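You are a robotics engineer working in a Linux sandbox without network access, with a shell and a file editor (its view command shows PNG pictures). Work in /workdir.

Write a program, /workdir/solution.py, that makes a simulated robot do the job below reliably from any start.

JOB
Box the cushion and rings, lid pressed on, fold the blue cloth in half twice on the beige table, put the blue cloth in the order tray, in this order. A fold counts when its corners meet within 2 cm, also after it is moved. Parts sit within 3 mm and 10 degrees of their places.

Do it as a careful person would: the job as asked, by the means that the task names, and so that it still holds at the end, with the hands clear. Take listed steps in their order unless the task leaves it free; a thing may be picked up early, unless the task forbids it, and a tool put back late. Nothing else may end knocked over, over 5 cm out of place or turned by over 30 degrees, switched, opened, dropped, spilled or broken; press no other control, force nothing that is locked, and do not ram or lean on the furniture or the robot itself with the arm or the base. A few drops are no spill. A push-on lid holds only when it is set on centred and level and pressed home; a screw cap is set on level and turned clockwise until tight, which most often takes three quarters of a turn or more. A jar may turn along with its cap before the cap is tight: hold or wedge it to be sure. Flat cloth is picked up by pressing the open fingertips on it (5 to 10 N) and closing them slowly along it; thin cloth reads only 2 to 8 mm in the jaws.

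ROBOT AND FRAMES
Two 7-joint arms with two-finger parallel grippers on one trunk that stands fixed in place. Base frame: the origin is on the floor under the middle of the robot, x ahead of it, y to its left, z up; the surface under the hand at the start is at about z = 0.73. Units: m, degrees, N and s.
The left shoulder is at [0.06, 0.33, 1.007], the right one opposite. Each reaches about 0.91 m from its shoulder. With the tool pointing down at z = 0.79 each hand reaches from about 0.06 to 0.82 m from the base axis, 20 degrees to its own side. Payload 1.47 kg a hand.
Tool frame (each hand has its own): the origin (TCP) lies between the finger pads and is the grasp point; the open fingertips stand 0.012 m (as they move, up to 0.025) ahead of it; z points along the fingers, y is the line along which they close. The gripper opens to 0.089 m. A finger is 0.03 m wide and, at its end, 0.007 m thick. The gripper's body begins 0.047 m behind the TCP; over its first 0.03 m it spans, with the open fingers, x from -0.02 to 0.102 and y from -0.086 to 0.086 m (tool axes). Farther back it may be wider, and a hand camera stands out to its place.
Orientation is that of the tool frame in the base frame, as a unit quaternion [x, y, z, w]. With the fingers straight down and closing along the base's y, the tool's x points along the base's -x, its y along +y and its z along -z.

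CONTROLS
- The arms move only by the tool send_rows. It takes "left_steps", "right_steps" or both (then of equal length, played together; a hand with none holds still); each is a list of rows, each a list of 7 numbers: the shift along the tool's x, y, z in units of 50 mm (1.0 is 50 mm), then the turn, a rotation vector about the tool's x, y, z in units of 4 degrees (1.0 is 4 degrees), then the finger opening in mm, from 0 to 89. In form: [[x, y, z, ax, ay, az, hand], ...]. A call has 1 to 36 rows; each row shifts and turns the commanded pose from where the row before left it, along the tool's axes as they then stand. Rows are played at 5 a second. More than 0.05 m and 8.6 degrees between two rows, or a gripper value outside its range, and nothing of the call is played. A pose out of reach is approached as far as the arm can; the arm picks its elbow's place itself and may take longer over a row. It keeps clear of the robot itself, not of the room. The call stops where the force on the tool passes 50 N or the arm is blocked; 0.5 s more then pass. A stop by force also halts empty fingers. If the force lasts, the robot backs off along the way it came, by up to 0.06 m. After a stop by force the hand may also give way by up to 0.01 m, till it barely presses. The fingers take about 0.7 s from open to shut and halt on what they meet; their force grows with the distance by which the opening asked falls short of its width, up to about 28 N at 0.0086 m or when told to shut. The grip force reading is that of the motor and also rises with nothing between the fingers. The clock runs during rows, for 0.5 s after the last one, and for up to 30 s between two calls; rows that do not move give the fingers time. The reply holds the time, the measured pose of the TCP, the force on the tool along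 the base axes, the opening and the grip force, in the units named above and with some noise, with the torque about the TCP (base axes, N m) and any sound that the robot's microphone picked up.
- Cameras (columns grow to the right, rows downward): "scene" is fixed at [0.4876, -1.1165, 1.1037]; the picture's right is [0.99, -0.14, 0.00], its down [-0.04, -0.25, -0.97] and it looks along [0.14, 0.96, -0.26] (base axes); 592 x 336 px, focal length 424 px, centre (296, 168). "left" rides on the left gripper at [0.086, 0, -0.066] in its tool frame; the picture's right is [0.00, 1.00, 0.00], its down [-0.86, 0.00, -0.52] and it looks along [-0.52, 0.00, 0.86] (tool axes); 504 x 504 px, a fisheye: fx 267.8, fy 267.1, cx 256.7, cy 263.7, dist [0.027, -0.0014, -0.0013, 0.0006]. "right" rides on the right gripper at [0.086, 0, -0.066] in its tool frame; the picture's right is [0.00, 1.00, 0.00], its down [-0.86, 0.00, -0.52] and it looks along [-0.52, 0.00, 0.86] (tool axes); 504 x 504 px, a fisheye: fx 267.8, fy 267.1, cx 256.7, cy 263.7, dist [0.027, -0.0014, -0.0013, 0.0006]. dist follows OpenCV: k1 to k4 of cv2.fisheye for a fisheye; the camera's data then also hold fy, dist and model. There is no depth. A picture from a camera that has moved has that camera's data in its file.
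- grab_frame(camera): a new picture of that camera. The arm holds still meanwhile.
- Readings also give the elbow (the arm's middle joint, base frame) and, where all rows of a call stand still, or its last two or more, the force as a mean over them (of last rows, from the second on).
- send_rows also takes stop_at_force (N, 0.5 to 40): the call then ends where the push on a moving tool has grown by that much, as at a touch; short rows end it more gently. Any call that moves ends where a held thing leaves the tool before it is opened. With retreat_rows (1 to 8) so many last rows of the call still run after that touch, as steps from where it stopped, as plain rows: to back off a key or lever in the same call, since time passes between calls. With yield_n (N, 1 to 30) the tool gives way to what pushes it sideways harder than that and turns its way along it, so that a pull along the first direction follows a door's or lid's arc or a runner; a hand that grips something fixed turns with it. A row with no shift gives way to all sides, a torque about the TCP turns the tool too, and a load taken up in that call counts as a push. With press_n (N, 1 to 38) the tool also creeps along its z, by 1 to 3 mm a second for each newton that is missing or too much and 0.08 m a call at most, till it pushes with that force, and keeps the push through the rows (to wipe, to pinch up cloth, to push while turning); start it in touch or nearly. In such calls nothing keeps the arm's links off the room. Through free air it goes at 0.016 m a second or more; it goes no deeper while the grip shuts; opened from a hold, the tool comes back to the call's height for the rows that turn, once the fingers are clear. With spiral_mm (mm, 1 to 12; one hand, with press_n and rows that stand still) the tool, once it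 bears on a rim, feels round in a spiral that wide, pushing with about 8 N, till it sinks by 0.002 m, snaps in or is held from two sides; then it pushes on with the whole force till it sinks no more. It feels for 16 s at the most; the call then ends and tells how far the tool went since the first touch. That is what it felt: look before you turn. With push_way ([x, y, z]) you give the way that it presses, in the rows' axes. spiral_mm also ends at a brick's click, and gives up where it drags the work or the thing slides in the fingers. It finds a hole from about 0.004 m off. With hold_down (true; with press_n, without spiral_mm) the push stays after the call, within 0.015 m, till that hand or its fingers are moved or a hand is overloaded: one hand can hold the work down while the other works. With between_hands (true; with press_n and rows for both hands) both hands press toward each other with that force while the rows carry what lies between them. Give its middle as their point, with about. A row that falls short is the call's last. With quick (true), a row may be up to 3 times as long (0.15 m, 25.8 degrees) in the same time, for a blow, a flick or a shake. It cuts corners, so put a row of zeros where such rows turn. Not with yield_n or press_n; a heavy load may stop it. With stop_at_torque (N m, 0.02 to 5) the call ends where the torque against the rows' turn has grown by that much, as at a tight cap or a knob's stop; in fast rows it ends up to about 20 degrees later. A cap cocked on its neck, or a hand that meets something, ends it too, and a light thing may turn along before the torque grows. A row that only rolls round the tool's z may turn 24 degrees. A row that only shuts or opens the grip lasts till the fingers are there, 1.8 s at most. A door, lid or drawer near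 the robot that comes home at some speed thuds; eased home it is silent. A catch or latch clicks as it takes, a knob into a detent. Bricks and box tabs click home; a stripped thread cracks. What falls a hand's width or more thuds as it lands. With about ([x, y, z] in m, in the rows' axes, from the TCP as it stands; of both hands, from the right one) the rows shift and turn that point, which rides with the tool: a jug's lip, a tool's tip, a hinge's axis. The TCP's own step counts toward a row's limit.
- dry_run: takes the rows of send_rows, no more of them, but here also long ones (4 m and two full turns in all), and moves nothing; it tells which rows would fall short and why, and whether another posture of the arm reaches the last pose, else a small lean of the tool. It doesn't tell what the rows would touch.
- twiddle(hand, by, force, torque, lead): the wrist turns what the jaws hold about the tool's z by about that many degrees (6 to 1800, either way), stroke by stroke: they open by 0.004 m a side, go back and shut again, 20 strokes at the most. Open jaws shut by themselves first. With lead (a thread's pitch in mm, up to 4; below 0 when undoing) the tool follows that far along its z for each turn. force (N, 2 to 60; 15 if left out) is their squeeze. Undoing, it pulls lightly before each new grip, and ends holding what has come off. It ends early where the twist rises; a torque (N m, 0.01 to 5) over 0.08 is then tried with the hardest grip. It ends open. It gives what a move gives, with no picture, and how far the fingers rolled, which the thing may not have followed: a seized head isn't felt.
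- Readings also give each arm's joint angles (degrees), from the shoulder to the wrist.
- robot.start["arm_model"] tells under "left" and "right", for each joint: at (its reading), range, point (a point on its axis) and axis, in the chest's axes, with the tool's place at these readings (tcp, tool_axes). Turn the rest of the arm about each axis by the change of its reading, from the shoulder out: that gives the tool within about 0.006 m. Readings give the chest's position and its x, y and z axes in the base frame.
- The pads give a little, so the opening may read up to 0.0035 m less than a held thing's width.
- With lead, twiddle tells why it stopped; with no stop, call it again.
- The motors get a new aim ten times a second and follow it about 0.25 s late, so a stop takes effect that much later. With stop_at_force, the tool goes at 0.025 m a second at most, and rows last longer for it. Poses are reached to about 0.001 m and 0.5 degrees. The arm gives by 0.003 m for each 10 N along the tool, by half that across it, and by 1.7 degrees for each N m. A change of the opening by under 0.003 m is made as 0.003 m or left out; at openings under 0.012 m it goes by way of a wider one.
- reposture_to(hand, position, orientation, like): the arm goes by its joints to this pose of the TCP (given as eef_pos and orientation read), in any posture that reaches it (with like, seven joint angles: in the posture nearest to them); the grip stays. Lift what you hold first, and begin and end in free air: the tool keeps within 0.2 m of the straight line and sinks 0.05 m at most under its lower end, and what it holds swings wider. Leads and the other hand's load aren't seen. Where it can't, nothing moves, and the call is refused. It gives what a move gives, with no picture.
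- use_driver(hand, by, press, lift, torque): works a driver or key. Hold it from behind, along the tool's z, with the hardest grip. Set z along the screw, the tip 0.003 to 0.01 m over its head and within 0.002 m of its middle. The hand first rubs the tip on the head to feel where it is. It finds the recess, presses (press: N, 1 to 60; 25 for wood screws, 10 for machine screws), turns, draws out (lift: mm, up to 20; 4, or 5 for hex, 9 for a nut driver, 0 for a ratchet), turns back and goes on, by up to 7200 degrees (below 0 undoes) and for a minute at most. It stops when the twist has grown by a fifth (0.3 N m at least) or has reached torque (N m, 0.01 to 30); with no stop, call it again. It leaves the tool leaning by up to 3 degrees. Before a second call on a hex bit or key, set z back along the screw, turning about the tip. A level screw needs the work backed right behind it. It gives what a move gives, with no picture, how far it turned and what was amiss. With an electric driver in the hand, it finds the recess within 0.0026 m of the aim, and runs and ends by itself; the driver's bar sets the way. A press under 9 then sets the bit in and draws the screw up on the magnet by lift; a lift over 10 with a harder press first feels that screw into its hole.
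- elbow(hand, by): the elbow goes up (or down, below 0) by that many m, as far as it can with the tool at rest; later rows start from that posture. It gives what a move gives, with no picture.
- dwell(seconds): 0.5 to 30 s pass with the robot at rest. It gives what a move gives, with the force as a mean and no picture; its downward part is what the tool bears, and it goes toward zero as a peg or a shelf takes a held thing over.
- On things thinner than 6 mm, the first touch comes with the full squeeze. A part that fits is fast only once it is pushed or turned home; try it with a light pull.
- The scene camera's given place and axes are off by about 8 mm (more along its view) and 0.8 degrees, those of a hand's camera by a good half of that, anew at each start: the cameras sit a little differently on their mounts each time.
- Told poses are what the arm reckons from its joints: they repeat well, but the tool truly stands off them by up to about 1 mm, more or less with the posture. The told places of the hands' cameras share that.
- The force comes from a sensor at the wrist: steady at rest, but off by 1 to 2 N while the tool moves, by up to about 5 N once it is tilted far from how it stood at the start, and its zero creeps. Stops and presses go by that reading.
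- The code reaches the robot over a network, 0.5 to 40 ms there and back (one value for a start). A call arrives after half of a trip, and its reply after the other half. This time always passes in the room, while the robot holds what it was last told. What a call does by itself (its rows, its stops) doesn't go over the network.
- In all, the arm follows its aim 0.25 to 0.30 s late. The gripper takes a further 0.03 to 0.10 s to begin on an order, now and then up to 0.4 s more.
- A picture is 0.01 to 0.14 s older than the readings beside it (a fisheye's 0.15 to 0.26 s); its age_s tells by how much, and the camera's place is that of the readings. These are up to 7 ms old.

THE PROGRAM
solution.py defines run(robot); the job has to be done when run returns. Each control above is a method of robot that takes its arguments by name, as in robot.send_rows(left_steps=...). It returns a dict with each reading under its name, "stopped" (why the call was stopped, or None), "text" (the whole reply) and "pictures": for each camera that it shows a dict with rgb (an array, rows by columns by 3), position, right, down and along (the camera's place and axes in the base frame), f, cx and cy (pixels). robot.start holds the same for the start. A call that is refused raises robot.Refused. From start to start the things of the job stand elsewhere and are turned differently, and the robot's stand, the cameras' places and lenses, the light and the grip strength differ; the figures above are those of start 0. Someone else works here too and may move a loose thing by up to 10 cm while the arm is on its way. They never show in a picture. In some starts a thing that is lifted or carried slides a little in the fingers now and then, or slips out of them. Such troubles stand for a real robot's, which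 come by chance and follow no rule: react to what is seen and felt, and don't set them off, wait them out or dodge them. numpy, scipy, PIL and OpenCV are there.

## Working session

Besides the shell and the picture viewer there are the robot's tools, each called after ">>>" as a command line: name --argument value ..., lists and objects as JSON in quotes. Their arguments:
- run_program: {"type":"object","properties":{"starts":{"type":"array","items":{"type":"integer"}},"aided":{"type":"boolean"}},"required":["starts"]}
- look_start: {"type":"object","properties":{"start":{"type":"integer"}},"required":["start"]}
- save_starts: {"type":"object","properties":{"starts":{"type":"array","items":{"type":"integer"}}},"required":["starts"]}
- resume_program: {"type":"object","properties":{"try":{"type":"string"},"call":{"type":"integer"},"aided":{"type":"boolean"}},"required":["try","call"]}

Start 0 reads:
time: 0.0
left_eef_pos: [0.4538, 0.0908, 1.0369]
left_orientation: [0.0, 1.0, 0.0, 0.0]
left_contact_force: [0.0, 0.0, 0.0]
left_moment: [0.0, 0.0, 0.0]
left_grip_width: 0.0889
left_grasp_force: 0.0
left_joint angles: [28.8, -3.6, 2.5, 109.5, 0.2, 74.1, -148.9]
left_elbow: [0.089, 0.312, 1.3029]
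right_eef_pos: [0.4747, -0.301, 0.9974]
right_orientation: [-0.001, 1.0, 0.0, 0.0]
right_contact_force: [0.0, 0.0, 0.0]
right_moment: [0.0, 0.0, 0.0]
right_grip_width: 0.0889
right_grasp_force: 0.0
right_joint angles: [75.0, -27.1, -61.1, 122.9, -24.7, 72.6, -155.4]
right_elbow: [0.0758, -0.4488, 1.279]
chest position: [-0.0002, 0.0001, 1.0068]
chest axes: [[1.0, 0.0004, 0.0], [-0.0004, 1.0, 0.0], [0.0, 0.0, 1.0]]
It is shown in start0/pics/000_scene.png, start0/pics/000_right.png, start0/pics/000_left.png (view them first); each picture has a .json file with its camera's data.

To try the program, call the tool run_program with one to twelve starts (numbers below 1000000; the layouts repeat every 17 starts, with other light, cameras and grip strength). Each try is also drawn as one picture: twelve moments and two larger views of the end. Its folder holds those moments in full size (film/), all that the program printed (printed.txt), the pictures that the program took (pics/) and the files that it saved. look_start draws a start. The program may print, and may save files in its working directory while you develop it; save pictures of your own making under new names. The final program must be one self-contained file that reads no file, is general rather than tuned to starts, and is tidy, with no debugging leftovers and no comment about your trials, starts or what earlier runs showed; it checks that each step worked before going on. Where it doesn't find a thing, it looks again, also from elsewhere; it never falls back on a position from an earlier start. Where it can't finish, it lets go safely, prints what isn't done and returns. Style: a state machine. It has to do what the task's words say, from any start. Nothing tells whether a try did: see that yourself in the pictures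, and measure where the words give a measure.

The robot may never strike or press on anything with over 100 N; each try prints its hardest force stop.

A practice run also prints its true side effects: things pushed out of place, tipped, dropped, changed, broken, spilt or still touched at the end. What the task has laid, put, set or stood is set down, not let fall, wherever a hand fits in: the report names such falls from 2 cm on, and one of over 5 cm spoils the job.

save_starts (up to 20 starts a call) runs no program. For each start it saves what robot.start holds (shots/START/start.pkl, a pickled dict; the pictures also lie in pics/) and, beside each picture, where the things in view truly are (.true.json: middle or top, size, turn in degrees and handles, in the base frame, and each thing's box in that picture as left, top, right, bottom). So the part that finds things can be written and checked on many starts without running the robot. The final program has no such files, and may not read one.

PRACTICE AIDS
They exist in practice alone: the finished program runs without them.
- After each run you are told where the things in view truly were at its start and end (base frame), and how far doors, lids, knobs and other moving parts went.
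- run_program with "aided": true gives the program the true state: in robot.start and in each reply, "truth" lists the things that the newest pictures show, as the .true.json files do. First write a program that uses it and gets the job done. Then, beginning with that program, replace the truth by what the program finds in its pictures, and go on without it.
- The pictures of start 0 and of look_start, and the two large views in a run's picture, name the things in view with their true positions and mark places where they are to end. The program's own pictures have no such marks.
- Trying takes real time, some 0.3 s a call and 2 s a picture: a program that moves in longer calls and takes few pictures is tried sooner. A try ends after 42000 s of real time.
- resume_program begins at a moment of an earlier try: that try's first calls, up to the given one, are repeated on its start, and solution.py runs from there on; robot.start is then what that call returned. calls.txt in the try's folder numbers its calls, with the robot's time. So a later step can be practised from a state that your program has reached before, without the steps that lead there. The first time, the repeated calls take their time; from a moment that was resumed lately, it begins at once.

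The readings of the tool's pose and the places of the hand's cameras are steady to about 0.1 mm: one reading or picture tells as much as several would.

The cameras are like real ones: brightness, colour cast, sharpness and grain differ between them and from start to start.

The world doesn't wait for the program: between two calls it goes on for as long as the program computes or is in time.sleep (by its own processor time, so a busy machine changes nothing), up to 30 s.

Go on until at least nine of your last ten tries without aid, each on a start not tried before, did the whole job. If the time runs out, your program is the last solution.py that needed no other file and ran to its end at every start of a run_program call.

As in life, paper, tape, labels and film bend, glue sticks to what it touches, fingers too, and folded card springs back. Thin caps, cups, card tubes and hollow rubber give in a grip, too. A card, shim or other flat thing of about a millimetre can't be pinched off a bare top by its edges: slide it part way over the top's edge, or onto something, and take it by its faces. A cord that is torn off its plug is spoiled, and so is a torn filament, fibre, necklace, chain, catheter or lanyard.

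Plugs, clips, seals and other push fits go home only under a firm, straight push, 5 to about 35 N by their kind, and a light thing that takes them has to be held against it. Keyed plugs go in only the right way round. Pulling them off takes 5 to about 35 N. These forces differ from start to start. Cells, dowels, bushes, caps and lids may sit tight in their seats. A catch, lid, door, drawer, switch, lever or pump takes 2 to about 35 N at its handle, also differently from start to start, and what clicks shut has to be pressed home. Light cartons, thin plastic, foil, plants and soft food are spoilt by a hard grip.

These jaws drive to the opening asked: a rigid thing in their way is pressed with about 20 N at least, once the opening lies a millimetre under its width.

```bash
cd /workdir; ls -laR . | head -50; cat start0/pics/*.json; nproc; free -g; python3 -V
```

```text
.:
total 16
drwxr-xr-x  4 agent agent 4096 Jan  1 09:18 .
drwxr-xr-x 22 root  root  4096 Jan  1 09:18 ..
drwxr-xr-x  2 agent agent 4096 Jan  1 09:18 pics
drwxr-xr-x  3 agent agent 4096 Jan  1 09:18 start0

./pics:
total 8
drwxr-xr-x 2 agent agent 4096 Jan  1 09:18 .
drwxr-xr-x 4 agent agent 4096 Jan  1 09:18 ..

./start0:
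total 12
drwxr-xr-x 3 agent agent 4096 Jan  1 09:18 .
drwxr-xr-x 4 agent agent 4096 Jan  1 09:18 ..
drwxr-xr-x 2 agent agent 4096 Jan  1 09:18 pics

./start0/pics:
total 912
drwxr-xr-x 2 agent agent   4096 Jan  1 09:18 .
drwxr-xr-x 3 agent agent   4096 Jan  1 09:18 ..
-rw-r--r-- 1 agent agent    271 Jan  1  1970 000_left.json
-rw-r--r-- 1 agent agent 365081 Jan  1  1970 000_left.png
-rw-r--r-- 1 agent agent    271 Jan  1  1970 000_right.json
-rw-r--r-- 1 agent agent 283295 Jan  1  1970 000_right.png
-rw-r--r-- 1 agent agent    199 Jan  1  1970 000_scene.json
-rw-r--r-- 1 agent agent 255995 Jan  1  1970 000_scene.png
{"position": [0.3676, 0.09, 1.1031], "right": [0.0005, 1.0, -0.0005], "down": [0.8561, -0.0002, 0.5168], "along": [0.5168, -0.0007, -0.8561], "f": 267.8, "cx": 256.7, "cy": 263.7, "fy": 267.1, "dist": [0.027, -0.0014, -0.0013, 0.0006], "model": "fisheye", "age_s": 0.189}{"position": [0.3878, -0.3012, 1.0632], "right": [-0.0014, 1.0, -0.0009], "down": [0.8562, 0.0017, 0.5167], "along": [0.5167, -0.0, -0.8562], "f": 267.8, "cx": 256.7, "cy": 263.7, "fy": 267.1, "dist": [0.027, -0.0014, -0.0013, 0.0006], "model": "fisheye", "age_s": 0.185}{"position": [0.4876, -1.1165, 1.1037], "right": [0.9901, -0.1402, 0.0], "down": [-0.0361, -0.2546, -0.9664], "along": [0.1355, 0.9568, -0.2572], "f": 423.9, "cx": 296.0, "cy": 168.0, "age_s": 0.066}2
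               total        used        free      shared  buff/cache   available
Mem:               3           0           3           0           0           3
Swap:              0           0           0
Python 3.13.15
```

View /workdir/start0/pics/000_scene.png

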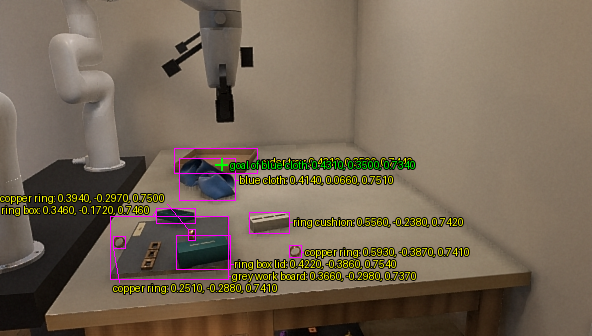

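View /workdir/start0/pics/000_right.png

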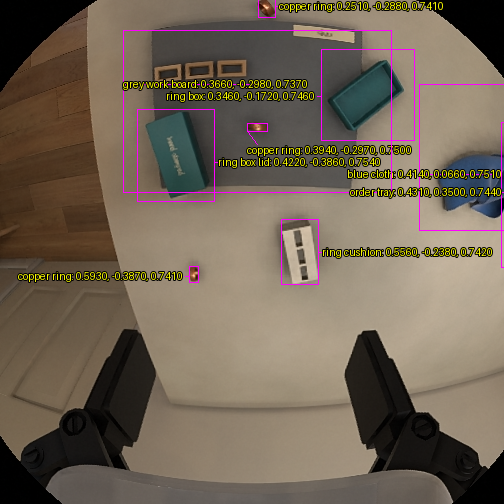

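View /workdir/start0/pics/000_left.png

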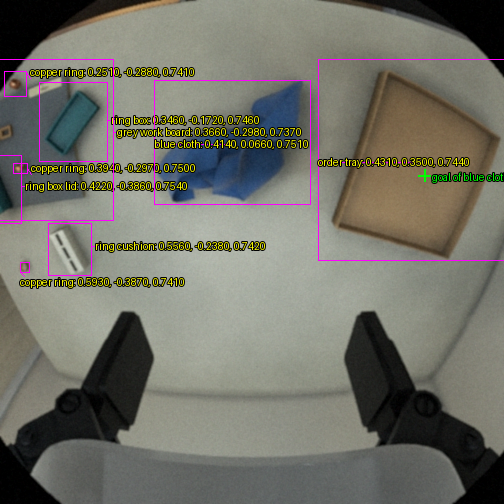

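>>> save_starts --starts '[0,1,2,3,4,5,6,7,8,9,10,11,12,13,14,15,16]'

```text
shots/0: start.pkl, pics/000_scene.true.json, pics/000_right.true.json, pics/000_left.true.json
shots/1: start.pkl, pics/000_scene.true.json, pics/000_right.true.json, pics/000_left.true.json
shots/2: start.pkl, pics/000_scene.true.json, pics/000_right.true.json, pics/000_left.true.json
shots/3: start.pkl, pics/000_scene.true.json, pics/000_right.true.json, pics/000_left.true.json
shots/4: start.pkl, pics/000_scene.true.json, pics/000_right.true.json, pics/000_left.true.json
shots/5: start.pkl, pics/000_scene.true.json, pics/000_right.true.json, pics/000_left.true.json
shots/6: start.pkl, pics/000_scene.true.json, pics/000_right.true.json, pics/000_left.true.json
shots/7: start.pkl, pics/000_scene.true.json, pics/000_right.true.json, pics/000_left.true.json
shots/8: start.pkl, pics/000_scene.true.json, pics/000_right.true.json, pics/000_left.true.json
shots/9: start.pkl, pics/000_scene.true.json, pics/000_right.true.json, pics/000_left.true.json
shots/10: start.pkl, pics/000_scene.true.json, pics/000_right.true.json, pics/000_left.true.json
shots/11: start.pkl, pics/000_scene.true.json, pics/000_right.true.json, pics/000_left.true.json
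shots/12: start.pkl, pics/000_scene.true.json, pics/000_right.true.json, pics/000_left.true.json
shots/13: start.pkl, pics/000_scene.true.json, pics/000_right.true.json, pics/000_left.true.json
shots/14: start.pkl, pics/000_scene.true.json, pics/000_right.true.json, pics/000_left.true.json
shots/15: start.pkl, pics/000_scene.true.json, pics/000_right.true.json, pics/000_left.true.json
shots/16: start.pkl, pics/000_scene.true.json, pics/000_right.true.json, pics/000_left.true.json
```

```bash
cd /workdir; ls shots/0 shots/0/pics; cat shots/0/pics/000_right.true.json; echo; cat shots/0/pics/000_scene.true.json; python3 -c "
import pickle
s=pickle.load(open('shots/0/start.pkl','rb'))
for k,v in s.items():
    if k=='pictures':
        for c,p in v.items(): print(c,{kk:(vv if kk!='rgb' else vv.shape) for kk,vv in p.items()})
    else: print(k,':',v)
"; pip list 2>/dev/null
```

```text
shots/0:
pics
start.pkl

shots/0/pics:
000_left.json
000_left.png
000_left.true.json
000_right.json
000_right.png
000_right.true.json
000_scene.json
000_scene.png
000_scene.true.json
{"time_s": 0.0, "things": [{"name": "ring box", "centre": [0.346, -0.172, 0.746], "size": [0.09, 0.044, 0.016], "yaw": 132.0, "tilt": 10, "foot_top_z": [0.73, 0.762], "box": [321, 49, 414, 140]}, {"name": "ring cushion", "centre": [0.556, -0.238, 0.742], "size": [0.083, 0.037, 0.024], "yaw": -166.0, "tilt": 0, "foot_top_z": [0.73, 0.754], "box": [281, 219, 318, 284]}, {"name": "copper ring", "centre": [0.394, -0.297, 0.75], "size": [0.022, 0.008, 0.022], "yaw": -97.0, "tilt": 0, "foot_top_z": [0.739, 0.761], "box": [247, 123, 267, 131]}, {"name": "copper ring", "centre": [0.593, -0.387, 0.741], "size": [0.022, 0.008, 0.022], "yaw": 5.0, "tilt": 0, "foot_top_z": [0.73, 0.752], "box": [189, 266, 198, 282]}, {"name":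 "copper ring", "centre": [0.251, -0.288, 0.741], "size": [0.022, 0.008, 0.022], "yaw": -143.0, "tilt": 0, "foot_top_z": [0.73, 0.752], "box": [258, -1, 275, 17]}, {"name": "ring box lid", "centre": [0.422, -0.386, 0.754], "size": [0.09, 0.044, 0.031], "yaw": 14.0, "tilt": 0, "foot_top_z": [0.739, 0.77], "box": [137, 109, 214, 201]}, {"name": "blue cloth", "centre": [0.414, 0.066, 0.751], "corners": [[0.319, 0.152, 0.731], [0.431, -0.045, 0.731], [0.484, -0.017, 0.74], [0.392, 0.15, 0.756]], "top_z": 0.815, "own_corners": [[0.482, 0.007, 0.731], [0.414, 0.086, 0.731], [0.319, 0.152, 0.731], [0.475, 0.034, 0.736]], "lies_open": 0.18, "box": [419, 84, 564, 230]}, {"name": "beige table", "top": [0.596, 0.052, 0.73], "size": [1.117, 0.79], "yaw": 90.0}, {"name": "order tray", "top": [0.431, 0.35, 0.734], "size": [0.228, 0.228], "yaw": -103.0}, {"name": "grey work board", "centre": [0.366, -0.298, 0.737], "size": [0.24, 0.2, 0.015], "yaw": -90.0, "tilt": 0, "foot_top_z": [0.73, 0.745], "box": [123, 30, 391, 192]}, {"name": "order tray", "centre": [0.431, 0.35, 0.744], "size": [0.235, 0.235, 0.028], "yaw": -103.0, "tilt": 0, "foot_top_z": [0.73, 0.758], "box": [501, 122, 570, 267]}]}
{"time_s": 0.0, "things": [{"name": "ring box", "centre": [0.346, -0.172, 0.746], "size": [0.09, 0.044, 0.016], "yaw": 132.0, "tilt": 10, "foot_top_z": [0.73, 0.762], "box": [156, 208, 195, 223]}, {"name": "ring cushion", "centre": [0.556, -0.238, 0.742], "size": [0.083, 0.037, 0.024], "yaw": -166.0, "tilt": 0, "foot_top_z": [0.73, 0.754], "box": [249, 212, 289, 233]}, {"name": "copper ring", "centre": [0.394, -0.297, 0.75], "size": [0.022, 0.008, 0.022], "yaw": -97.0, "tilt": 0, "foot_top_z": [0.739, 0.761], "box": [188, 229, 195, 240]}, {"name": "copper ring", "centre": [0.593, -0.387, 0.741], "size":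 [0.022, 0.008, 0.022], "yaw": 5.0, "tilt": 0, "foot_top_z": [0.73, 0.752], "box": [289, 245, 301, 257]}, {"name": "copper ring", "centre": [0.251, -0.288, 0.741], "size": [0.022, 0.008, 0.022], "yaw": -143.0, "tilt": 0, "foot_top_z": [0.73, 0.752], "box": [113, 236, 125, 248]}, {"name": "ring box lid", "centre": [0.422, -0.386, 0.754], "size": [0.09, 0.044, 0.031], "yaw": 14.0, "tilt": 0, "foot_top_z": [0.739, 0.77], "box": [176, 235, 230, 269]}, {"name": "blue cloth", "centre": [0.414, 0.066, 0.751], "corners": [[0.319, 0.152, 0.731], [0.431, -0.045, 0.731], [0.484, -0.017, 0.74], [0.392, 0.15, 0.756]], "top_z": 0.815, "own_corners": [[0.482, 0.007, 0.731], [0.414, 0.086, 0.731], [0.319, 0.152, 0.731], [0.475, 0.034, 0.736]], "lies_open": 0.18, "box": [179, 158, 235, 200]}, {"name": "beige table", "top": [0.596, 0.052, 0.73], "size": [1.117, 0.79], "yaw": 90.0}, {"name": "order tray", "top": [0.431, 0.35, 0.734], "size": [0.228, 0.228], "yaw": -103.0}, {"name": "grey work board", "centre": [0.366, -0.298, 0.737], "size": [0.24, 0.2, 0.015], "yaw": -90.0, "tilt": 0, "foot_top_z": [0.73, 0.745], "box": [110, 216, 228, 279]}, {"name": "order tray", "centre": [0.431, 0.35, 0.744], "size": [0.235, 0.235, 0.028], "yaw": -103.0, "tilt": 0, "foot_top_z": [0.73, 0.758], "box": [174, 148, 257, 173]}]}stopped : None
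text : time: 0.0
left_eef_pos: [0.4538, 0.0908, 1.0369]
left_orientation: [0.0, 1.0, 0.0, 0.0]
left_contact_force: [0.0, 0.0, 0.0]
left_moment: [0.0, 0.0, 0.0]
left_grip_width: 0.0889
left_grasp_force: 0.0
left_joint angles: [28.8, -3.6, 2.5, 109.5, 0.2, 74.1, -148.9]
left_elbow: [0.089, 0.312, 1.3029]
right_eef_pos: [0.4747, -0.301, 0.9974]
right_orientation: [-0.001, 1.0, 0.0, 0.0]
right_contact_force: [0.0, 0.0, 0.0]
right_moment: [0.0, 0.0, 0.0]
right_grip_width: 0.0889
right_grasp_force: 0.0
right_joint angles: [75.0, -27.1, -61.1, 122.9, -24.7, 72.6, -155.4]
right_elbow: [0.0758, -0.4488, 1.279]
chest position: [-0.0002, 0.0001, 1.0068]
chest axes: [[1.0, 0.0004, 0.0], [-0.0004, 1.0, 0.0], [0.0, 0.0, 1.0]]
time : 0.0
left_eef_pos : [0.4538, 0.0908, 1.0369]
left_orientation : [0.0, 1.0, 0.0, 0.0]
left_contact_force : [0.0, 0.0, 0.0]
left_moment : [0.0, 0.0, 0.0]
left_grip_width : 0.0889
left_grasp_force : 0.0
left_joint angles : [28.8, -3.6, 2.5, 109.5, 0.2, 74.1, -148.9]
left_elbow : [0.089, 0.312, 1.3029]
right_eef_pos : [0.4747, -0.301, 0.9974]
right_orientation : [-0.001, 1.0, 0.0, 0.0]
right_contact_force : [0.0, 0.0, 0.0]
right_moment : [0.0, 0.0, 0.0]
right_grip_width : 0.0889
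right_grasp_force : 0.0
right_joint angles : [75.0, -27.1, -61.1, 122.9, -24.7, 72.6, -155.4]
right_elbow : [0.0758, -0.4488, 1.279]
chest position : [-0.0002, 0.0001, 1.0068]
chest axes : [[1.0, 0.0004, 0.0], [-0.0004, 1.0, 0.0], [0.0, 0.0, 1.0]]
scene {'position': array([ 0.4876, -1.1165,  1.1037]), 'right': array([ 0.9901, -0.1402,  0.    ]), 'down': array([-0.0361, -0.2546, -0.9664]), 'along': array([ 0.1355,  0.9568, -0.2572]), 'f': 423.9, 'cx': 296.0, 'cy': 168.0, 'age_s': 0.066, 'rgb': (336, 592, 3)}
right {'position': array([ 0.3878, -0.3012,  1.0632]), 'right': array([-1.4e-03,  1.0e+00, -9.0e-04]), 'down': array([0.8562, 0.0017, 0.5167]), 'along': array([ 0.5167, -0.    , -0.8562]), 'f': 267.8, 'cx': 256.7, 'cy': 263.7, 'fy': 267.1, 'dist': array([ 0.027 , -0.0014, -0.0013,  0.0006]), 'model': 'fisheye', 'age_s': 0.185, 'rgb': (504, 504, 3)}
left {'position': array([0.3676, 0.09  , 1.1031]), 'right': array([ 5.e-04,  1.e+00, -5.e-04]), 'down': array([ 8.561e-01, -2.000e-04,  5.168e-01]), 'along': array([ 5.168e-01, -7.000e-04, -8.561e-01]), 'f': 267.8, 'cx': 256.7, 'cy': 263.7, 'fy': 267.1, 'dist': array([ 0.027 , -0.0014, -0.0013,  0.0006]), 'model': 'fisheye', 'age_s': 0.189, 'rgb': (504, 504, 3)}
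arm_model : {'left': {'at': [28.76, -3.58, 2.46, 109.46, 0.15, 74.09, -148.88], 'range': [[-175.0, 175.0], [-116.0, 118.0], [-175.0, 175.0], [-3.0, 181.0], [-175.0, 175.0], [-95.0, 178.0], [-175.0, 175.0]], 'point': [[0.06, 0.33, 0.0], [0.06, 0.33, 0.0], [0.044, 0.3388, 0.2924], [0.0888, 0.3116, 0.2957], [0.3887, 0.13, 0.2765], [0.3887, 0.13, 0.2765], [0.4537, 0.0906, 0.1795]], 'axis': [[0.0, 0.0, -1.0], [0.4811, 0.8767, 0.0], [0.0547, -0.03, -0.9981], [0.5182, 0.8553, 0.0027], [-0.8229, 0.4978, 0.2738], [0.5176, 0.8556, 0.0001], [-0.0003, 0.0, 1.0]], 'slides': [False, False, False, False, False, False, False], 'tcp': [0.4538, 0.0906, 0.0297], 'tool_axes': [[-1.0, 0.0008, -0.0003], [0.0008, 1.0, 0.0], [0.0003, 0.0, -1.0]]}, 'right': {'at': [75.04, -27.08, -61.06, 122.92, -24.69, 72.6, -155.36], 'range': [[-175.0, 175.0], [-116.0, 118.0], [-175.0, 175.0], [-3.0, 181.0], [-175.0, 175.0], [-95.0, 178.0], [-175.0, 175.0]], 'point': [[0.06, -0.33, 0.0], [0.06, -0.33, 0.0], [0.0256, -0.4589, 0.2609], [0.0758, -0.4489, 0.2724], [0.4054, -0.3329, 0.2373], [0.4054, -0.3329, 0.2373], [0.4744, -0.3012, 0.1403]], 'axis': [[0.0, 0.0, 1.0], [-0.9661, 0.2582, 0.0], [-0.1175, -0.4398, 0.8904], [-0.2663, 0.8777, 0.3984], [0.867, 0.3988, -0.2989], [-0.4179, 0.9085, -0.0002], [0.0001, -0.0001, -1.0]], 'slides': [False, False, False, False, False, False, False], 'tcp': [0.4744, -0.3012, -0.0095], 'tool_axes': [[-1.0, -0.0011, -0.0001], [-0.0011, 1.0, -0.0001], [0.0001, -0.0001, -1.0]]}}
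```

```bash
cd /workdir; python3 -c "
import cv2, numpy, scipy, PIL; print(cv2.__version__, numpy.__version__, scipy.__version__, PIL.__version__)
import importlib
for m in ['matplotlib','sklearn','torch','skimage','mujoco']:
    try: importlib.import_module(m); print(m,'yes')
    except Exception as e: print(m,'no')
"
cat > mont.py <<'E'
import cv2, numpy as np, sys
def mont(files,out,cols=3,scale=1.0):
    ims=[cv2.imread(f) if isinstance(f,str) else f for f in files]
    h=max(i.shape[0] for i in ims); w=max(i.shape[1] for i in ims)
    rows=(len(ims)+cols-1)//cols
    M=np.zeros((rows*h,cols*w,3),np.uint8)
    for k,i in enumerate(ims):
        M[(k//cols)*h:(k//cols)*h+i.shape[0],(k%cols)*w:(k%cols)*w+i.shape[1]]=i
    if scale!=1: M=cv2.resize(M,None,fx=scale,fy=scale,interpolation=cv2.INTER_AREA if scale<1 else cv2.INTER_CUBIC)
    cv2.imwrite(out,M)
if __name__=='__main__':
    mont(sys.argv[4:],sys.argv[1],int(sys.argv[2]),float(sys.argv[3]))
E
mkdir -p v
python3 mont.py v/a.png 4 1 $(for i in 0 1 2 3 4 5; do echo shots/$i/pics/000_right.png shots/$i/pics/000_left.png; done)
python3 mont.py v/b.png 4 1 $(for i in 6 7 8 9 10 11; do echo shots/$i/pics/000_right.png shots/$i/pics/000_left.png; done)
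python3 mont.py v/c.png 4 1 $(for i in 12 13 14 15 16; do echo shots/$i/pics/000_right.png shots/$i/pics/000_left.png; done)
python3 - <<'E'
import json,pickle
for i in range(17):
    s=pickle.load(open(f'shots/{i}/start.pkl','rb'))
    print('==',i,s['left_eef_pos'],s['right_eef_pos'],s['left_orientation'],s['right_orientation'],s['pictures']['scene']['position'])
    T={}
    for c in ['scene','right','left']:
        for t in json.load(open(f'shots/{i}/pics/000_{c}.true.json'))['things']:
            t.pop('box',None); T[json.dumps(t)]=t
    for t in T.values():
        print('  ',*[f'{v}' if k=='name' else f'{k[:4]}={v}' for k,v in t.items() if k not in('corners','foot_top_z')])
E
```

```text
4.12.0 2.3.5 1.16.1 12.3.0
matplotlib no
sklearn no
torch no
skimage no
mujoco yes
== 0 [0.4538, 0.0908, 1.0369] [0.4747, -0.301, 0.9974] [0.0, 1.0, 0.0, 0.0] [-0.001, 1.0, 0.0, 0.0] [ 0.4876 -1.1165  1.1037]
   ring box cent=[0.346, -0.172, 0.746] size=[0.09, 0.044, 0.016] yaw=132.0 tilt=10
   ring cushion cent=[0.556, -0.238, 0.742] size=[0.083, 0.037, 0.024] yaw=-166.0 tilt=0
   copper ring cent=[0.394, -0.297, 0.75] size=[0.022, 0.008, 0.022] yaw=-97.0 tilt=0
   copper ring cent=[0.593, -0.387, 0.741] size=[0.022, 0.008, 0.022] yaw=5.0 tilt=0
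   copper ring cent=[0.251, -0.288, 0.741] size=[0.022, 0.008, 0.022] yaw=-143.0 tilt=0
   ring box lid cent=[0.422, -0.386, 0.754] size=[0.09, 0.044, 0.031] yaw=14.0 tilt=0
   blue cloth cent=[0.414, 0.066, 0.751] top_=0.815 own_=[[0.482, 0.007, 0.731], [0.414, 0.086, 0.731], [0.319, 0.152, 0.731], [0.475, 0.034, 0.736]] lies=0.18
   beige table top=[0.596, 0.052, 0.73] size=[1.117, 0.79] yaw=90.0
   order tray top=[0.431, 0.35, 0.734] size=[0.228, 0.228] yaw=-103.0
   grey work board cent=[0.366, -0.298, 0.737] size=[0.24, 0.2, 0.015] yaw=-90.0 tilt=0
   order tray cent=[0.431, 0.35, 0.744] size=[0.235, 0.235, 0.028] yaw=-103.0 tilt=0
== 1 [0.4418, 0.1378, 1.0631] [0.4221, -0.189, 1.0226] [-0.001, 1.0, 0.0, 0.0] [-0.001, 1.0, 0.0, 0.0] [ 0.7395 -1.0362  1.1391]
   ring box cent=[0.389, -0.129, 0.746] size=[0.09, 0.044, 0.016] yaw=-106.0 tilt=10
   ring cushion cent=[0.358, -0.028, 0.742] size=[0.083, 0.037, 0.024] yaw=-17.0 tilt=0
   copper ring cent=[0.392, -0.258, 0.75] size=[0.022, 0.008, 0.022] yaw=-29.0 tilt=0
   copper ring cent=[0.292, -0.219, 0.75] size=[0.022, 0.008, 0.022] yaw=-93.0 tilt=0
   copper ring cent=[0.496, -0.242, 0.741] size=[0.022, 0.008, 0.022] yaw=1.0 tilt=0
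   ring box lid cent=[0.288, -0.15, 0.754] size=[0.09, 0.044, 0.031] yaw=-17.0 tilt=0
   blue cloth cent=[0.454, 0.051, 0.746] top_=0.781 own_=[[0.51, -0.028, 0.731], [0.457, 0.06, 0.731], [0.365, 0.16, 0.731], [0.518, 0.037, 0.731]] lies=0.28
   beige table top=[0.596, 0.102, 0.73] size=[1.117, 0.79] yaw=90.0
   order tray top=[0.419, 0.434, 0.734] size=[0.228, 0.228] yaw=-73.0
   grey work board cent=[0.361, -0.256, 0.737] size=[0.24, 0.2, 0.015] yaw=-87.0 tilt=0
   order tray cent=[0.419, 0.434, 0.744] size=[0.235, 0.235, 0.028] yaw=-73.0 tilt=0
== 2 [0.3888, 0.251, 1.0794] [0.3834, -0.0793, 1.0605] [-0.001, 1.0, -0.001, -0.001] [0.0, 1.0, 0.0, 0.0] [ 0.1196 -0.8119  1.2498]
   ring box cent=[0.422, -0.08, 0.747] size=[0.09, 0.044, 0.016] yaw=107.0 tilt=0
   ring cushion cent=[0.402, -0.2, 0.751] size=[0.083, 0.037, 0.024] yaw=-42.0 tilt=0
   copper ring cent=[0.492, -0.164, 0.75] size=[0.022, 0.008, 0.022] yaw=-36.0 tilt=0
   copper ring cent=[0.514, -0.086, 0.75] size=[0.022, 0.008, 0.022] yaw=-63.0 tilt=0
   copper ring cent=[0.607, 0.03, 0.741] size=[0.022, 0.008, 0.022] yaw=71.0 tilt=0
   ring box lid cent=[0.624, -0.122, 0.751] size=[0.09, 0.044, 0.031] yaw=79.0 tilt=15
   blue cloth cent=[0.522, 0.2, 0.747] top_=0.786 own_=[[0.576, 0.117, 0.733], [0.513, 0.198, 0.731], [0.444, 0.309, 0.731], [0.566, 0.224, 0.731]] lies=0.24
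   beige table top=[0.696, 0.202, 0.73] size=[1.117, 0.79] yaw=90.0
   order tray top=[0.48, 0.528, 0.734] size=[0.228, 0.228] yaw=-116.0
   grey work board cent=[0.498, -0.155, 0.737] size=[0.24, 0.2, 0.015] yaw=-86.0 tilt=0
== 3 [0.3731, 0.119, 1.0766] [0.4091, -0.2147, 1.0809] [0.0, 1.0, 0.0, 0.0] [-0.002, 1.0, 0.001, 0.0] [ 0.473  -0.9967  1.2239]
   ring box cent=[0.292, -0.216, 0.747] size=[0.09, 0.044, 0.016] yaw=126.0 tilt=0
   ring cushion cent=[0.439, -0.122, 0.751] size=[0.083, 0.037, 0.024] yaw=-162.0 tilt=0
   copper ring cent=[0.392, -0.191, 0.75] size=[0.022, 0.008, 0.022] yaw=118.0 tilt=0
   copper ring cent=[0.266, -0.353, 0.741] size=[0.022, 0.008, 0.022] yaw=-18.0 tilt=0
   copper ring cent=[0.324, -0.357, 0.741] size=[0.022, 0.008, 0.022] yaw=132.0 tilt=0
   ring box lid cent=[0.292, -0.05, 0.754] size=[0.09, 0.044, 0.031] yaw=-125.0 tilt=11
   blue cloth cent=[0.431, 0.129, 0.746] top_=0.782 own_=[[0.494, 0.043, 0.731], [0.43, 0.132, 0.731], [0.338, 0.237, 0.731], [0.498, 0.132, 0.731]] lies=0.28
   beige table top=[0.596, 0.152, 0.73] size=[1.117, 0.79] yaw=90.0
   order tray top=[0.382, 0.446, 0.734] size=[0.228, 0.228] yaw=-100.0
   grey work board cent=[0.377, -0.156, 0.737] size=[0.24, 0.2, 0.015] yaw=-75.0 tilt=0
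== 4 [0.4471, 0.209, 0.9867] [0.4196, -0.1957, 1.0502] [-0.002, 1.0, 0.0, 0.0] [0.001, 1.0, 0.0, 0.0] [ 0.1082 -1.3063  1.2373]
   ring box cent=[0.303, -0.178, 0.744] size=[0.09, 0.044, 0.016] yaw=-107.0 tilt=11
   ring cushion cent=[0.372, -0.375, 0.742] size=[0.083, 0.037, 0.024] yaw=-14.0 tilt=0
   copper ring cent=[0.448, -0.226, 0.75] size=[0.022, 0.008, 0.022] yaw=115.0 tilt=0
   copper ring cent=[0.416, -0.264, 0.75] size=[0.022, 0.008, 0.022] yaw=-111.0 tilt=0
   copper ring cent=[0.483, -0.142, 0.75] size=[0.022, 0.008, 0.022] yaw=137.0 tilt=0
   ring box lid cent=[0.623, -0.088, 0.745] size=[0.09, 0.044, 0.031] yaw=-115.0 tilt=0
   blue cloth cent=[0.454, 0.107, 0.745] top_=0.775 own_=[[0.505, 0.022, 0.731], [0.441, 0.1, 0.731], [0.36, 0.228, 0.731], [0.521, 0.087, 0.731]] lies=0.26
   beige table top=[0.646, 0.152, 0.73] size=[1.117, 0.79] yaw=90.0
   order tray top=[0.432, 0.491, 0.734] size=[0.228, 0.228] yaw=-107.0
   grey work board cent=[0.416, -0.198, 0.737] size=[0.24, 0.2, 0.015] yaw=-90.0 tilt=0
   order tray cent=[0.432, 0.491, 0.744] size=[0.235, 0.235, 0.028] yaw=-107.0 tilt=0
== 5 [0.5435, 0.3405, 1.0378] [0.3685, -0.1318, 1.073] [-0.001, 1.0, -0.001, 0.001] [-0.001, 1.0, 0.0, 0.0] [ 0.6715 -1.0106  1.1576]
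   ring box cent=[0.472, -0.085, 0.747] size=[0.09, 0.044, 0.016] yaw=-116.0 tilt=0
   ring cushion cent=[0.619, -0.093, 0.749] size=[0.083, 0.037, 0.024] yaw=-25.0 tilt=9
   copper ring cent=[0.498, -0.162, 0.75] size=[0.022, 0.008, 0.022] yaw=151.0 tilt=0
   copper ring cent=[0.407, -0.055, 0.75] size=[0.022, 0.008, 0.022] yaw=154.0 tilt=0
   copper ring cent=[0.343, -0.206, 0.741] size=[0.022, 0.008, 0.022] yaw=-109.0 tilt=0
   ring box lid cent=[0.588, -0.327, 0.751] size=[0.09, 0.044, 0.031] yaw=-54.0 tilt=6
   blue cloth cent=[0.486, 0.169, 0.746] top_=0.782 own_=[[0.537, 0.081, 0.731], [0.478, 0.174, 0.731], [0.423, 0.294, 0.731], [0.552, 0.193, 0.731]] lies=0.25
   beige table top=[0.696, 0.152, 0.73] size=[1.117, 0.79] yaw=90.0
   order tray top=[0.535, 0.469, 0.734] size=[0.228, 0.228] yaw=-86.0
   order tray cent=[0.535, 0.469, 0.744] size=[0.235, 0.235, 0.028] yaw=-86.0 tilt=0
   grey work board cent=[0.492, -0.183, 0.737] size=[0.24, 0.2, 0.015] yaw=-97.0 tilt=0
== 6 [0.3828, 0.0818, 1.0678] [0.5418, -0.316, 0.9787] [0.0, 1.0, 0.0, 0.0] [0.001, 1.0, 0.0, 0.001] [ 0.2051 -0.9633  1.3888]
   ring box cent=[0.279, -0.35, 0.746] size=[0.09, 0.044, 0.016] yaw=-136.0 tilt=12
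   ring cushion cent=[0.51, -0.155, 0.747] size=[0.083, 0.037, 0.024] yaw=5.0 tilt=7
   copper ring cent=[0.422, -0.285, 0.75] size=[0.022, 0.008, 0.022] yaw=96.0 tilt=0
   copper ring cent=[0.625, -0.27, 0.741] size=[0.022, 0.008, 0.022] yaw=15.0 tilt=0
   copper ring cent=[0.642, -0.191, 0.741] size=[0.022, 0.008, 0.022] yaw=125.0 tilt=0
   ring box lid cent=[0.486, -0.357, 0.752] size=[0.09, 0.044, 0.031] yaw=169.0 tilt=8
   blue cloth cent=[0.421, 0.054, 0.745] top_=0.786 own_=[[0.494, -0.011, 0.731], [0.436, 0.083, 0.731], [0.286, 0.116, 0.739], [0.498, 0.039, 0.731]] lies=0.27
   beige table top=[0.646, 0.102, 0.73] size=[1.117, 0.79] yaw=90.0
   order tray top=[0.442, 0.418, 0.734] size=[0.228, 0.228] yaw=-122.0
   grey work board cent=[0.379, -0.242, 0.737] size=[0.24, 0.2, 0.015] yaw=-85.0 tilt=0
== 7 [0.3876, 0.2525, 1.0635] [0.4532, -0.0947, 1.0043] [-0.001, 1.0, 0.0, 0.001] [0.0, 1.0, -0.001, -0.001] [ 0.7751 -0.9736  1.2209]
   ring box cent=[0.479, -0.032, 0.738] size=[0.09, 0.044, 0.016] yaw=5.0 tilt=0
   ring cushion cent=[0.529, -0.284, 0.747] size=[0.083, 0.037, 0.024] yaw=-161.0 tilt=6
   copper ring cent=[0.385, -0.2, 0.75] size=[0.022, 0.008, 0.022] yaw=-110.0 tilt=0
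   copper ring cent=[0.526, -0.119, 0.741] size=[0.022, 0.008, 0.022] yaw=-130.0 tilt=0
   copper ring cent=[0.311, -0.214, 0.75] size=[0.022, 0.008, 0.022] yaw=80.0 tilt=0
   ring box lid cent=[0.51, -0.215, 0.751] size=[0.09, 0.044, 0.031] yaw=177.0 tilt=7
   blue cloth cent=[0.482, 0.215, 0.746] top_=0.779 own_=[[0.531, 0.117, 0.731], [0.491, 0.215, 0.731], [0.406, 0.355, 0.731], [0.553, 0.213, 0.731]] lies=0.26
   beige table top=[0.646, 0.152, 0.73] size=[1.117, 0.79] yaw=90.0
   order tray top=[0.44, 0.492, 0.734] size=[0.228, 0.228] yaw=-105.0
   grey work board cent=[0.38, -0.213, 0.737] size=[0.24, 0.2, 0.015] yaw=-84.0 tilt=0
   order tray cent=[0.44, 0.492, 0.744] size=[0.235, 0.235, 0.028] yaw=-105.0 tilt=0
== 8 [0.4486, 0.2898, 1.0107] [0.4344, -0.1596, 1.0483] [-0.001, 1.0, 0.0, 0.0] [0.0, 1.0, 0.001, 0.001] [ 0.1911 -0.9332  1.2118]
   ring box cent=[0.622, -0.084, 0.744] size=[0.09, 0.044, 0.016] yaw=16.0 tilt=7
   ring cushion cent=[0.443, -0.346, 0.742] size=[0.083, 0.037, 0.024] yaw=151.0 tilt=0
   copper ring cent=[0.515, -0.189, 0.75] size=[0.022, 0.008, 0.022] yaw=81.0 tilt=0
   copper ring cent=[0.401, -0.079, 0.75] size=[0.022, 0.008, 0.022] yaw=-85.0 tilt=0
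   copper ring cent=[0.511, -0.086, 0.75] size=[0.022, 0.008, 0.022] yaw=179.0 tilt=0
   ring box lid cent=[0.64, -0.166, 0.751] size=[0.09, 0.044, 0.031] yaw=18.0 tilt=6
   blue cloth cent=[0.474, 0.145, 0.747] top_=0.784 own_=[[0.54, 0.068, 0.732], [0.479, 0.16, 0.731], [0.395, 0.243, 0.731], [0.532, 0.136, 0.731]] lies=0.26
   beige table top=[0.696, 0.152, 0.73] size=[1.117, 0.79] yaw=90.0
   order tray top=[0.529, 0.445, 0.734] size=[0.228, 0.228] yaw=-113.0
   grey work board cent=[0.503, -0.155, 0.737] size=[0.24, 0.2, 0.015] yaw=-86.0 tilt=0
   order tray cent=[0.529, 0.445, 0.744] size=[0.235, 0.235, 0.028] yaw=-113.0 tilt=0
== 9 [0.4875, 0.2176, 0.9783] [0.574, -0.1802, 0.9793] [0.0, 1.0, 0.001, -0.001] [-0.001, 1.0, 0.0, 0.0] [ 0.6014 -1.0635  1.2965]
   ring box cent=[0.37, -0.125, 0.743] size=[0.09, 0.044, 0.016] yaw=-34.0 tilt=7
   ring cushion cent=[0.507, -0.208, 0.749] size=[0.083, 0.037, 0.024] yaw=31.0 tilt=9
   copper ring cent=[0.39, -0.277, 0.75] size=[0.022, 0.008, 0.022] yaw=-79.0 tilt=0
   copper ring cent=[0.272, -0.443, 0.741] size=[0.022, 0.008, 0.022] yaw=156.0 tilt=0
   copper ring cent=[0.25, -0.158, 0.741] size=[0.022, 0.008, 0.022] yaw=149.0 tilt=0
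   ring box lid cent=[0.414, -0.421, 0.752] size=[0.09, 0.044, 0.031] yaw=138.0 tilt=9
   blue cloth cent=[0.407, 0.118, 0.747] top_=0.778 own_=[[0.449, 0.022, 0.731], [0.418, 0.127, 0.731], [0.361, 0.23, 0.731], [0.488, 0.106, 0.731]] lies=0.26
   beige table top=[0.596, 0.052, 0.73] size=[1.117, 0.79] yaw=90.0
   order tray top=[0.37, 0.396, 0.734] size=[0.228, 0.228] yaw=-93.0
   order tray cent=[0.37, 0.396, 0.744] size=[0.235, 0.235, 0.028] yaw=-93.0 tilt=0
   grey work board cent=[0.383, -0.283, 0.737] size=[0.24, 0.2, 0.015] yaw=-96.0 tilt=0
== 10 [0.3902, 0.2493, 1.0484] [0.3635, -0.1458, 1.0806] [0.0, 1.0, 0.0, -0.001] [0.0, 1.0, 0.001, 0.001] [ 0.1413 -0.9736  1.0889]
   ring box cent=[0.318, -0.051, 0.744] size=[0.09, 0.044, 0.016] yaw=85.0 tilt=7
   ring cushion cent=[0.414, -0.12, 0.751] size=[0.083, 0.037, 0.024] yaw=57.0 tilt=0
   copper ring cent=[0.338, -0.242, 0.75] size=[0.022, 0.008, 0.022] yaw=-15.0 tilt=0
   copper ring cent=[0.256, -0.358, 0.741] size=[0.022, 0.008, 0.022] yaw=74.0 tilt=0
   copper ring cent=[0.516, -0.136, 0.741] size=[0.022, 0.008, 0.022] yaw=127.0 tilt=0
   ring box lid cent=[0.455, -0.275, 0.754] size=[0.09, 0.044, 0.031] yaw=4.0 tilt=0
   blue cloth cent=[0.398, 0.106, 0.747] top_=0.784 own_=[[0.469, 0.035, 0.731], [0.389, 0.109, 0.731], [0.284, 0.161, 0.731], [0.457, 0.086, 0.732]] lies=0.24
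   beige table top=[0.596, 0.152, 0.73] size=[1.117, 0.79] yaw=90.0
   order tray top=[0.383, 0.49, 0.734] size=[0.228, 0.228] yaw=-94.0
   grey work board cent=[0.361, -0.2, 0.737] size=[0.24, 0.2, 0.015] yaw=-93.0 tilt=0
   order tray cent=[0.383, 0.49, 0.744] size=[0.235, 0.235, 0.028] yaw=-94.0 tilt=0
== 11 [0.4701, 0.2961, 1.0095] [0.3782, -0.1049, 1.0613] [0.0, 1.0, 0.0, 0.0] [0.002, 1.0, -0.001, 0.0] [ 0.2527 -0.9943  1.3132]
   ring box cent=[0.493, 0.01, 0.738] size=[0.09, 0.044, 0.016] yaw=90.0 tilt=0
   ring cushion cent=[0.314, -0.353, 0.748] size=[0.083, 0.037, 0.024] yaw=-90.0 tilt=18
   copper ring cent=[0.429, -0.248, 0.75] size=[0.022, 0.008, 0.022] yaw=-112.0 tilt=0
   copper ring cent=[0.591, -0.12, 0.741] size=[0.022, 0.008, 0.022] yaw=145.0 tilt=0
   copper ring cent=[0.471, -0.173, 0.75] size=[0.022, 0.008, 0.022] yaw=156.0 tilt=0
   ring box lid cent=[0.306, -0.172, 0.752] size=[0.09, 0.044, 0.031] yaw=80.0 tilt=13
   blue cloth cent=[0.404, 0.126, 0.746] top_=0.782 own_=[[0.448, 0.034, 0.731], [0.415, 0.13, 0.731], [0.313, 0.252, 0.731], [0.457, 0.09, 0.731]] lies=0.27
   beige table top=[0.646, 0.102, 0.73] size=[1.117, 0.79] yaw=90.0
   order tray top=[0.433, 0.381, 0.734] size=[0.228, 0.228] yaw=-98.0
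   order tray cent=[0.433, 0.381, 0.744] size=[0.235, 0.235, 0.028] yaw=-98.0 tilt=0
   grey work board cent=[0.419, -0.211, 0.737] size=[0.24, 0.2, 0.015] yaw=-87.0 tilt=0
== 12 [0.4946, 0.091, 1.0828] [0.4766, -0.4547, 1.0414] [0.0, 1.0, 0.0, 0.001] [0.0, 1.0, 0.001, 0.0] [-0.0463 -1.0148  1.1749]
   ring box cent=[0.282, -0.201, 0.744] size=[0.09, 0.044, 0.016] yaw=179.0 tilt=18
   ring cushion cent=[0.475, -0.249, 0.75] size=[0.083, 0.037, 0.024] yaw=-68.0 tilt=13
   copper ring cent=[0.342, -0.323, 0.75] size=[0.022, 0.008, 0.022] yaw=-178.0 tilt=0
   copper ring cent=[0.523, -0.325, 0.741] size=[0.022, 0.008, 0.022] yaw=141.0 tilt=0
   copper ring cent=[0.348, -0.51, 0.741] size=[0.022, 0.008, 0.022] yaw=-36.0 tilt=0
   ring box lid cent=[0.534, -0.466, 0.745] size=[0.09, 0.044, 0.031] yaw=21.0 tilt=0
   blue cloth cent=[0.409, 0.02, 0.748] top_=0.781 own_=[[0.445, -0.073, 0.731], [0.412, 0.028, 0.731], [0.361, 0.14, 0.731], [0.505, 0.013, 0.731]] lies=0.27
   beige table top=[0.596, 0.002, 0.73] size=[1.117, 0.79] yaw=90.0
   order tray top=[0.418, 0.262, 0.734] size=[0.228, 0.228] yaw=-116.0
   grey work board cent=[0.362, -0.336, 0.737] size=[0.24, 0.2, 0.015] yaw=-93.0 tilt=0
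   order tray cent=[0.418, 0.262, 0.744] size=[0.235, 0.235, 0.028] yaw=-116.0 tilt=0
== 13 [0.4183, 0.1962, 1.0849] [0.4325, -0.1635, 1.0758] [0.0, 1.0, -0.002, 0.0] [-0.001, 1.0, 0.0, 0.001] [ 0.5952 -0.9264  1.2726]
   ring box cent=[0.554, -0.224, 0.738] size=[0.09, 0.044, 0.016] yaw=30.0 tilt=0
   ring cushion cent=[0.348, 0.099, 0.742] size=[0.083, 0.037, 0.024] yaw=-22.0 tilt=0
   copper ring cent=[0.335, -0.171, 0.75] size=[0.022, 0.008, 0.022] yaw=-167.0 tilt=0
   copper ring cent=[0.355, -0.265, 0.75] size=[0.022, 0.008, 0.022] yaw=149.0 tilt=0
   copper ring cent=[0.434, -0.266, 0.75] size=[0.022, 0.008, 0.022] yaw=-52.0 tilt=0
   ring box lid cent=[0.266, -0.253, 0.753] size=[0.09, 0.044, 0.031] yaw=-94.0 tilt=12
   blue cloth cent=[0.4, 0.226, 0.745] top_=0.786 own_=[[0.44, 0.129, 0.731], [0.41, 0.233, 0.731], [0.346, 0.345, 0.731], [0.478, 0.197, 0.731]] lies=0.29
   beige table top=[0.596, 0.202, 0.73] size=[1.117, 0.79] yaw=90.0
   order tray top=[0.414, 0.532, 0.734] size=[0.228, 0.228] yaw=-112.0
   grey work board cent=[0.356, -0.163, 0.737] size=[0.24, 0.2, 0.015] yaw=-89.0 tilt=0
== 14 [0.4498, 0.3722, 1.0016] [0.4543, -0.0897, 1.0513] [-0.002, 1.0, 0.0, 0.0] [-0.001, 1.0, 0.001, 0.0] [ 0.1242 -1.2822  1.3092]
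   ring box cent=[0.43, 0.023, 0.738] size=[0.09, 0.044, 0.016] yaw=-92.0 tilt=0
   ring cushion cent=[0.624, -0.26, 0.742] size=[0.083, 0.037, 0.024] yaw=-126.0 tilt=0
   copper ring cent=[0.419, -0.231, 0.75] size=[0.022, 0.008, 0.022] yaw=83.0 tilt=0
   copper ring cent=[0.426, -0.147, 0.75] size=[0.022, 0.008, 0.022] yaw=-30.0 tilt=0
   copper ring cent=[0.278, -0.159, 0.741] size=[0.022, 0.008, 0.022] yaw=119.0 tilt=0
   ring box lid cent=[0.501, -0.113, 0.754] size=[0.09, 0.044, 0.031] yaw=41.0 tilt=0
   blue cloth cent=[0.441, 0.179, 0.747] top_=0.793 own_=[[0.476, 0.059, 0.737], [0.443, 0.174, 0.731], [0.326, 0.285, 0.731], [0.511, 0.195, 0.731]] lies=0.31
   beige table top=[0.646, 0.152, 0.73] size=[1.117, 0.79] yaw=90.0
   order tray top=[0.432, 0.451, 0.734] size=[0.228, 0.228] yaw=-100.0
   order tray cent=[0.432, 0.451, 0.744] size=[0.235, 0.235, 0.028] yaw=-100.0 tilt=0
   grey work board cent=[0.416, -0.198, 0.737] size=[0.24, 0.2, 0.015] yaw=-90.0 tilt=0
== 15 [0.4164, 0.2024, 1.0491] [0.4949, -0.2354, 1.0084] [0.0, 1.0, 0.0, 0.0] [-0.001, 1.0, -0.001, 0.001] [ 0.041  -0.9322  1.0902]
   ring box cent=[0.54, -0.356, 0.738] size=[0.09, 0.044, 0.016] yaw=-178.0 tilt=0
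   ring cushion cent=[0.288, -0.325, 0.746] size=[0.083, 0.037, 0.024] yaw=-102.0 tilt=14
   copper ring cent=[0.413, -0.207, 0.75] size=[0.022, 0.008, 0.022] yaw=57.0 tilt=0
   copper ring cent=[0.578, -0.075, 0.741] size=[0.022, 0.008, 0.022] yaw=122.0 tilt=0
   copper ring cent=[0.365, -0.051, 0.741] size=[0.022, 0.008, 0.022] yaw=-95.0 tilt=0
   ring box lid cent=[0.528, -0.251, 0.753] size=[0.09, 0.044, 0.031] yaw=39.0 tilt=9
   blue cloth cent=[0.393, 0.121, 0.748] top_=0.781 own_=[[0.435, 0.026, 0.731], [0.397, 0.132, 0.731], [0.299, 0.236, 0.731], [0.427, 0.113, 0.731]] lies=0.25
   beige table top=[0.646, 0.152, 0.73] size=[1.117, 0.79] yaw=90.0
   order tray top=[0.435, 0.5, 0.734] size=[0.228, 0.228] yaw=-90.0
   grey work board cent=[0.416, -0.198, 0.737] size=[0.24, 0.2, 0.015] yaw=-90.0 tilt=0
   order tray cent=[0.435, 0.5, 0.744] size=[0.235, 0.235, 0.028] yaw=-90.0 tilt=0
== 16 [0.4596, 0.2591, 1.0397] [0.4367, -0.1533, 1.0034] [0.0, 1.0, 0.001, 0.0] [-0.001, 1.0, 0.0, 0.0] [ 0.7559 -1.0081  1.184 ]
   ring box cent=[0.319, -0.091, 0.747] size=[0.09, 0.044, 0.016] yaw=-8.0 tilt=0
   ring cushion cent=[0.502, -0.052, 0.75] size=[0.083, 0.037, 0.024] yaw=45.0 tilt=11
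   copper ring cent=[0.368, -0.207, 0.75] size=[0.022, 0.008, 0.022] yaw=-85.0 tilt=0
   copper ring cent=[0.33, -0.26, 0.75] size=[0.022, 0.008, 0.022] yaw=154.0 tilt=0
   copper ring cent=[0.324, -0.336, 0.741] size=[0.022, 0.008, 0.022] yaw=-120.0 tilt=0
   ring box lid cent=[0.624, -0.234, 0.745] size=[0.09, 0.044, 0.031] yaw=150.0 tilt=0
   blue cloth cent=[0.414, 0.175, 0.746] top_=0.777 own_=[[0.485, 0.106, 0.731], [0.417, 0.185, 0.731], [0.295, 0.23, 0.731], [0.475, 0.168, 0.731]] lies=0.25
   beige table top=[0.646, 0.152, 0.73] size=[1.117, 0.79] yaw=90.0
   order tray top=[0.443, 0.501, 0.734] size=[0.228, 0.228] yaw=-86.0
   grey work board cent=[0.406, -0.177, 0.737] size=[0.24, 0.2, 0.015] yaw=-85.0 tilt=0
   order tray cent=[0.443, 0.501, 0.744] size=[0.235, 0.235, 0.028] yaw=-86.0 tilt=0
```

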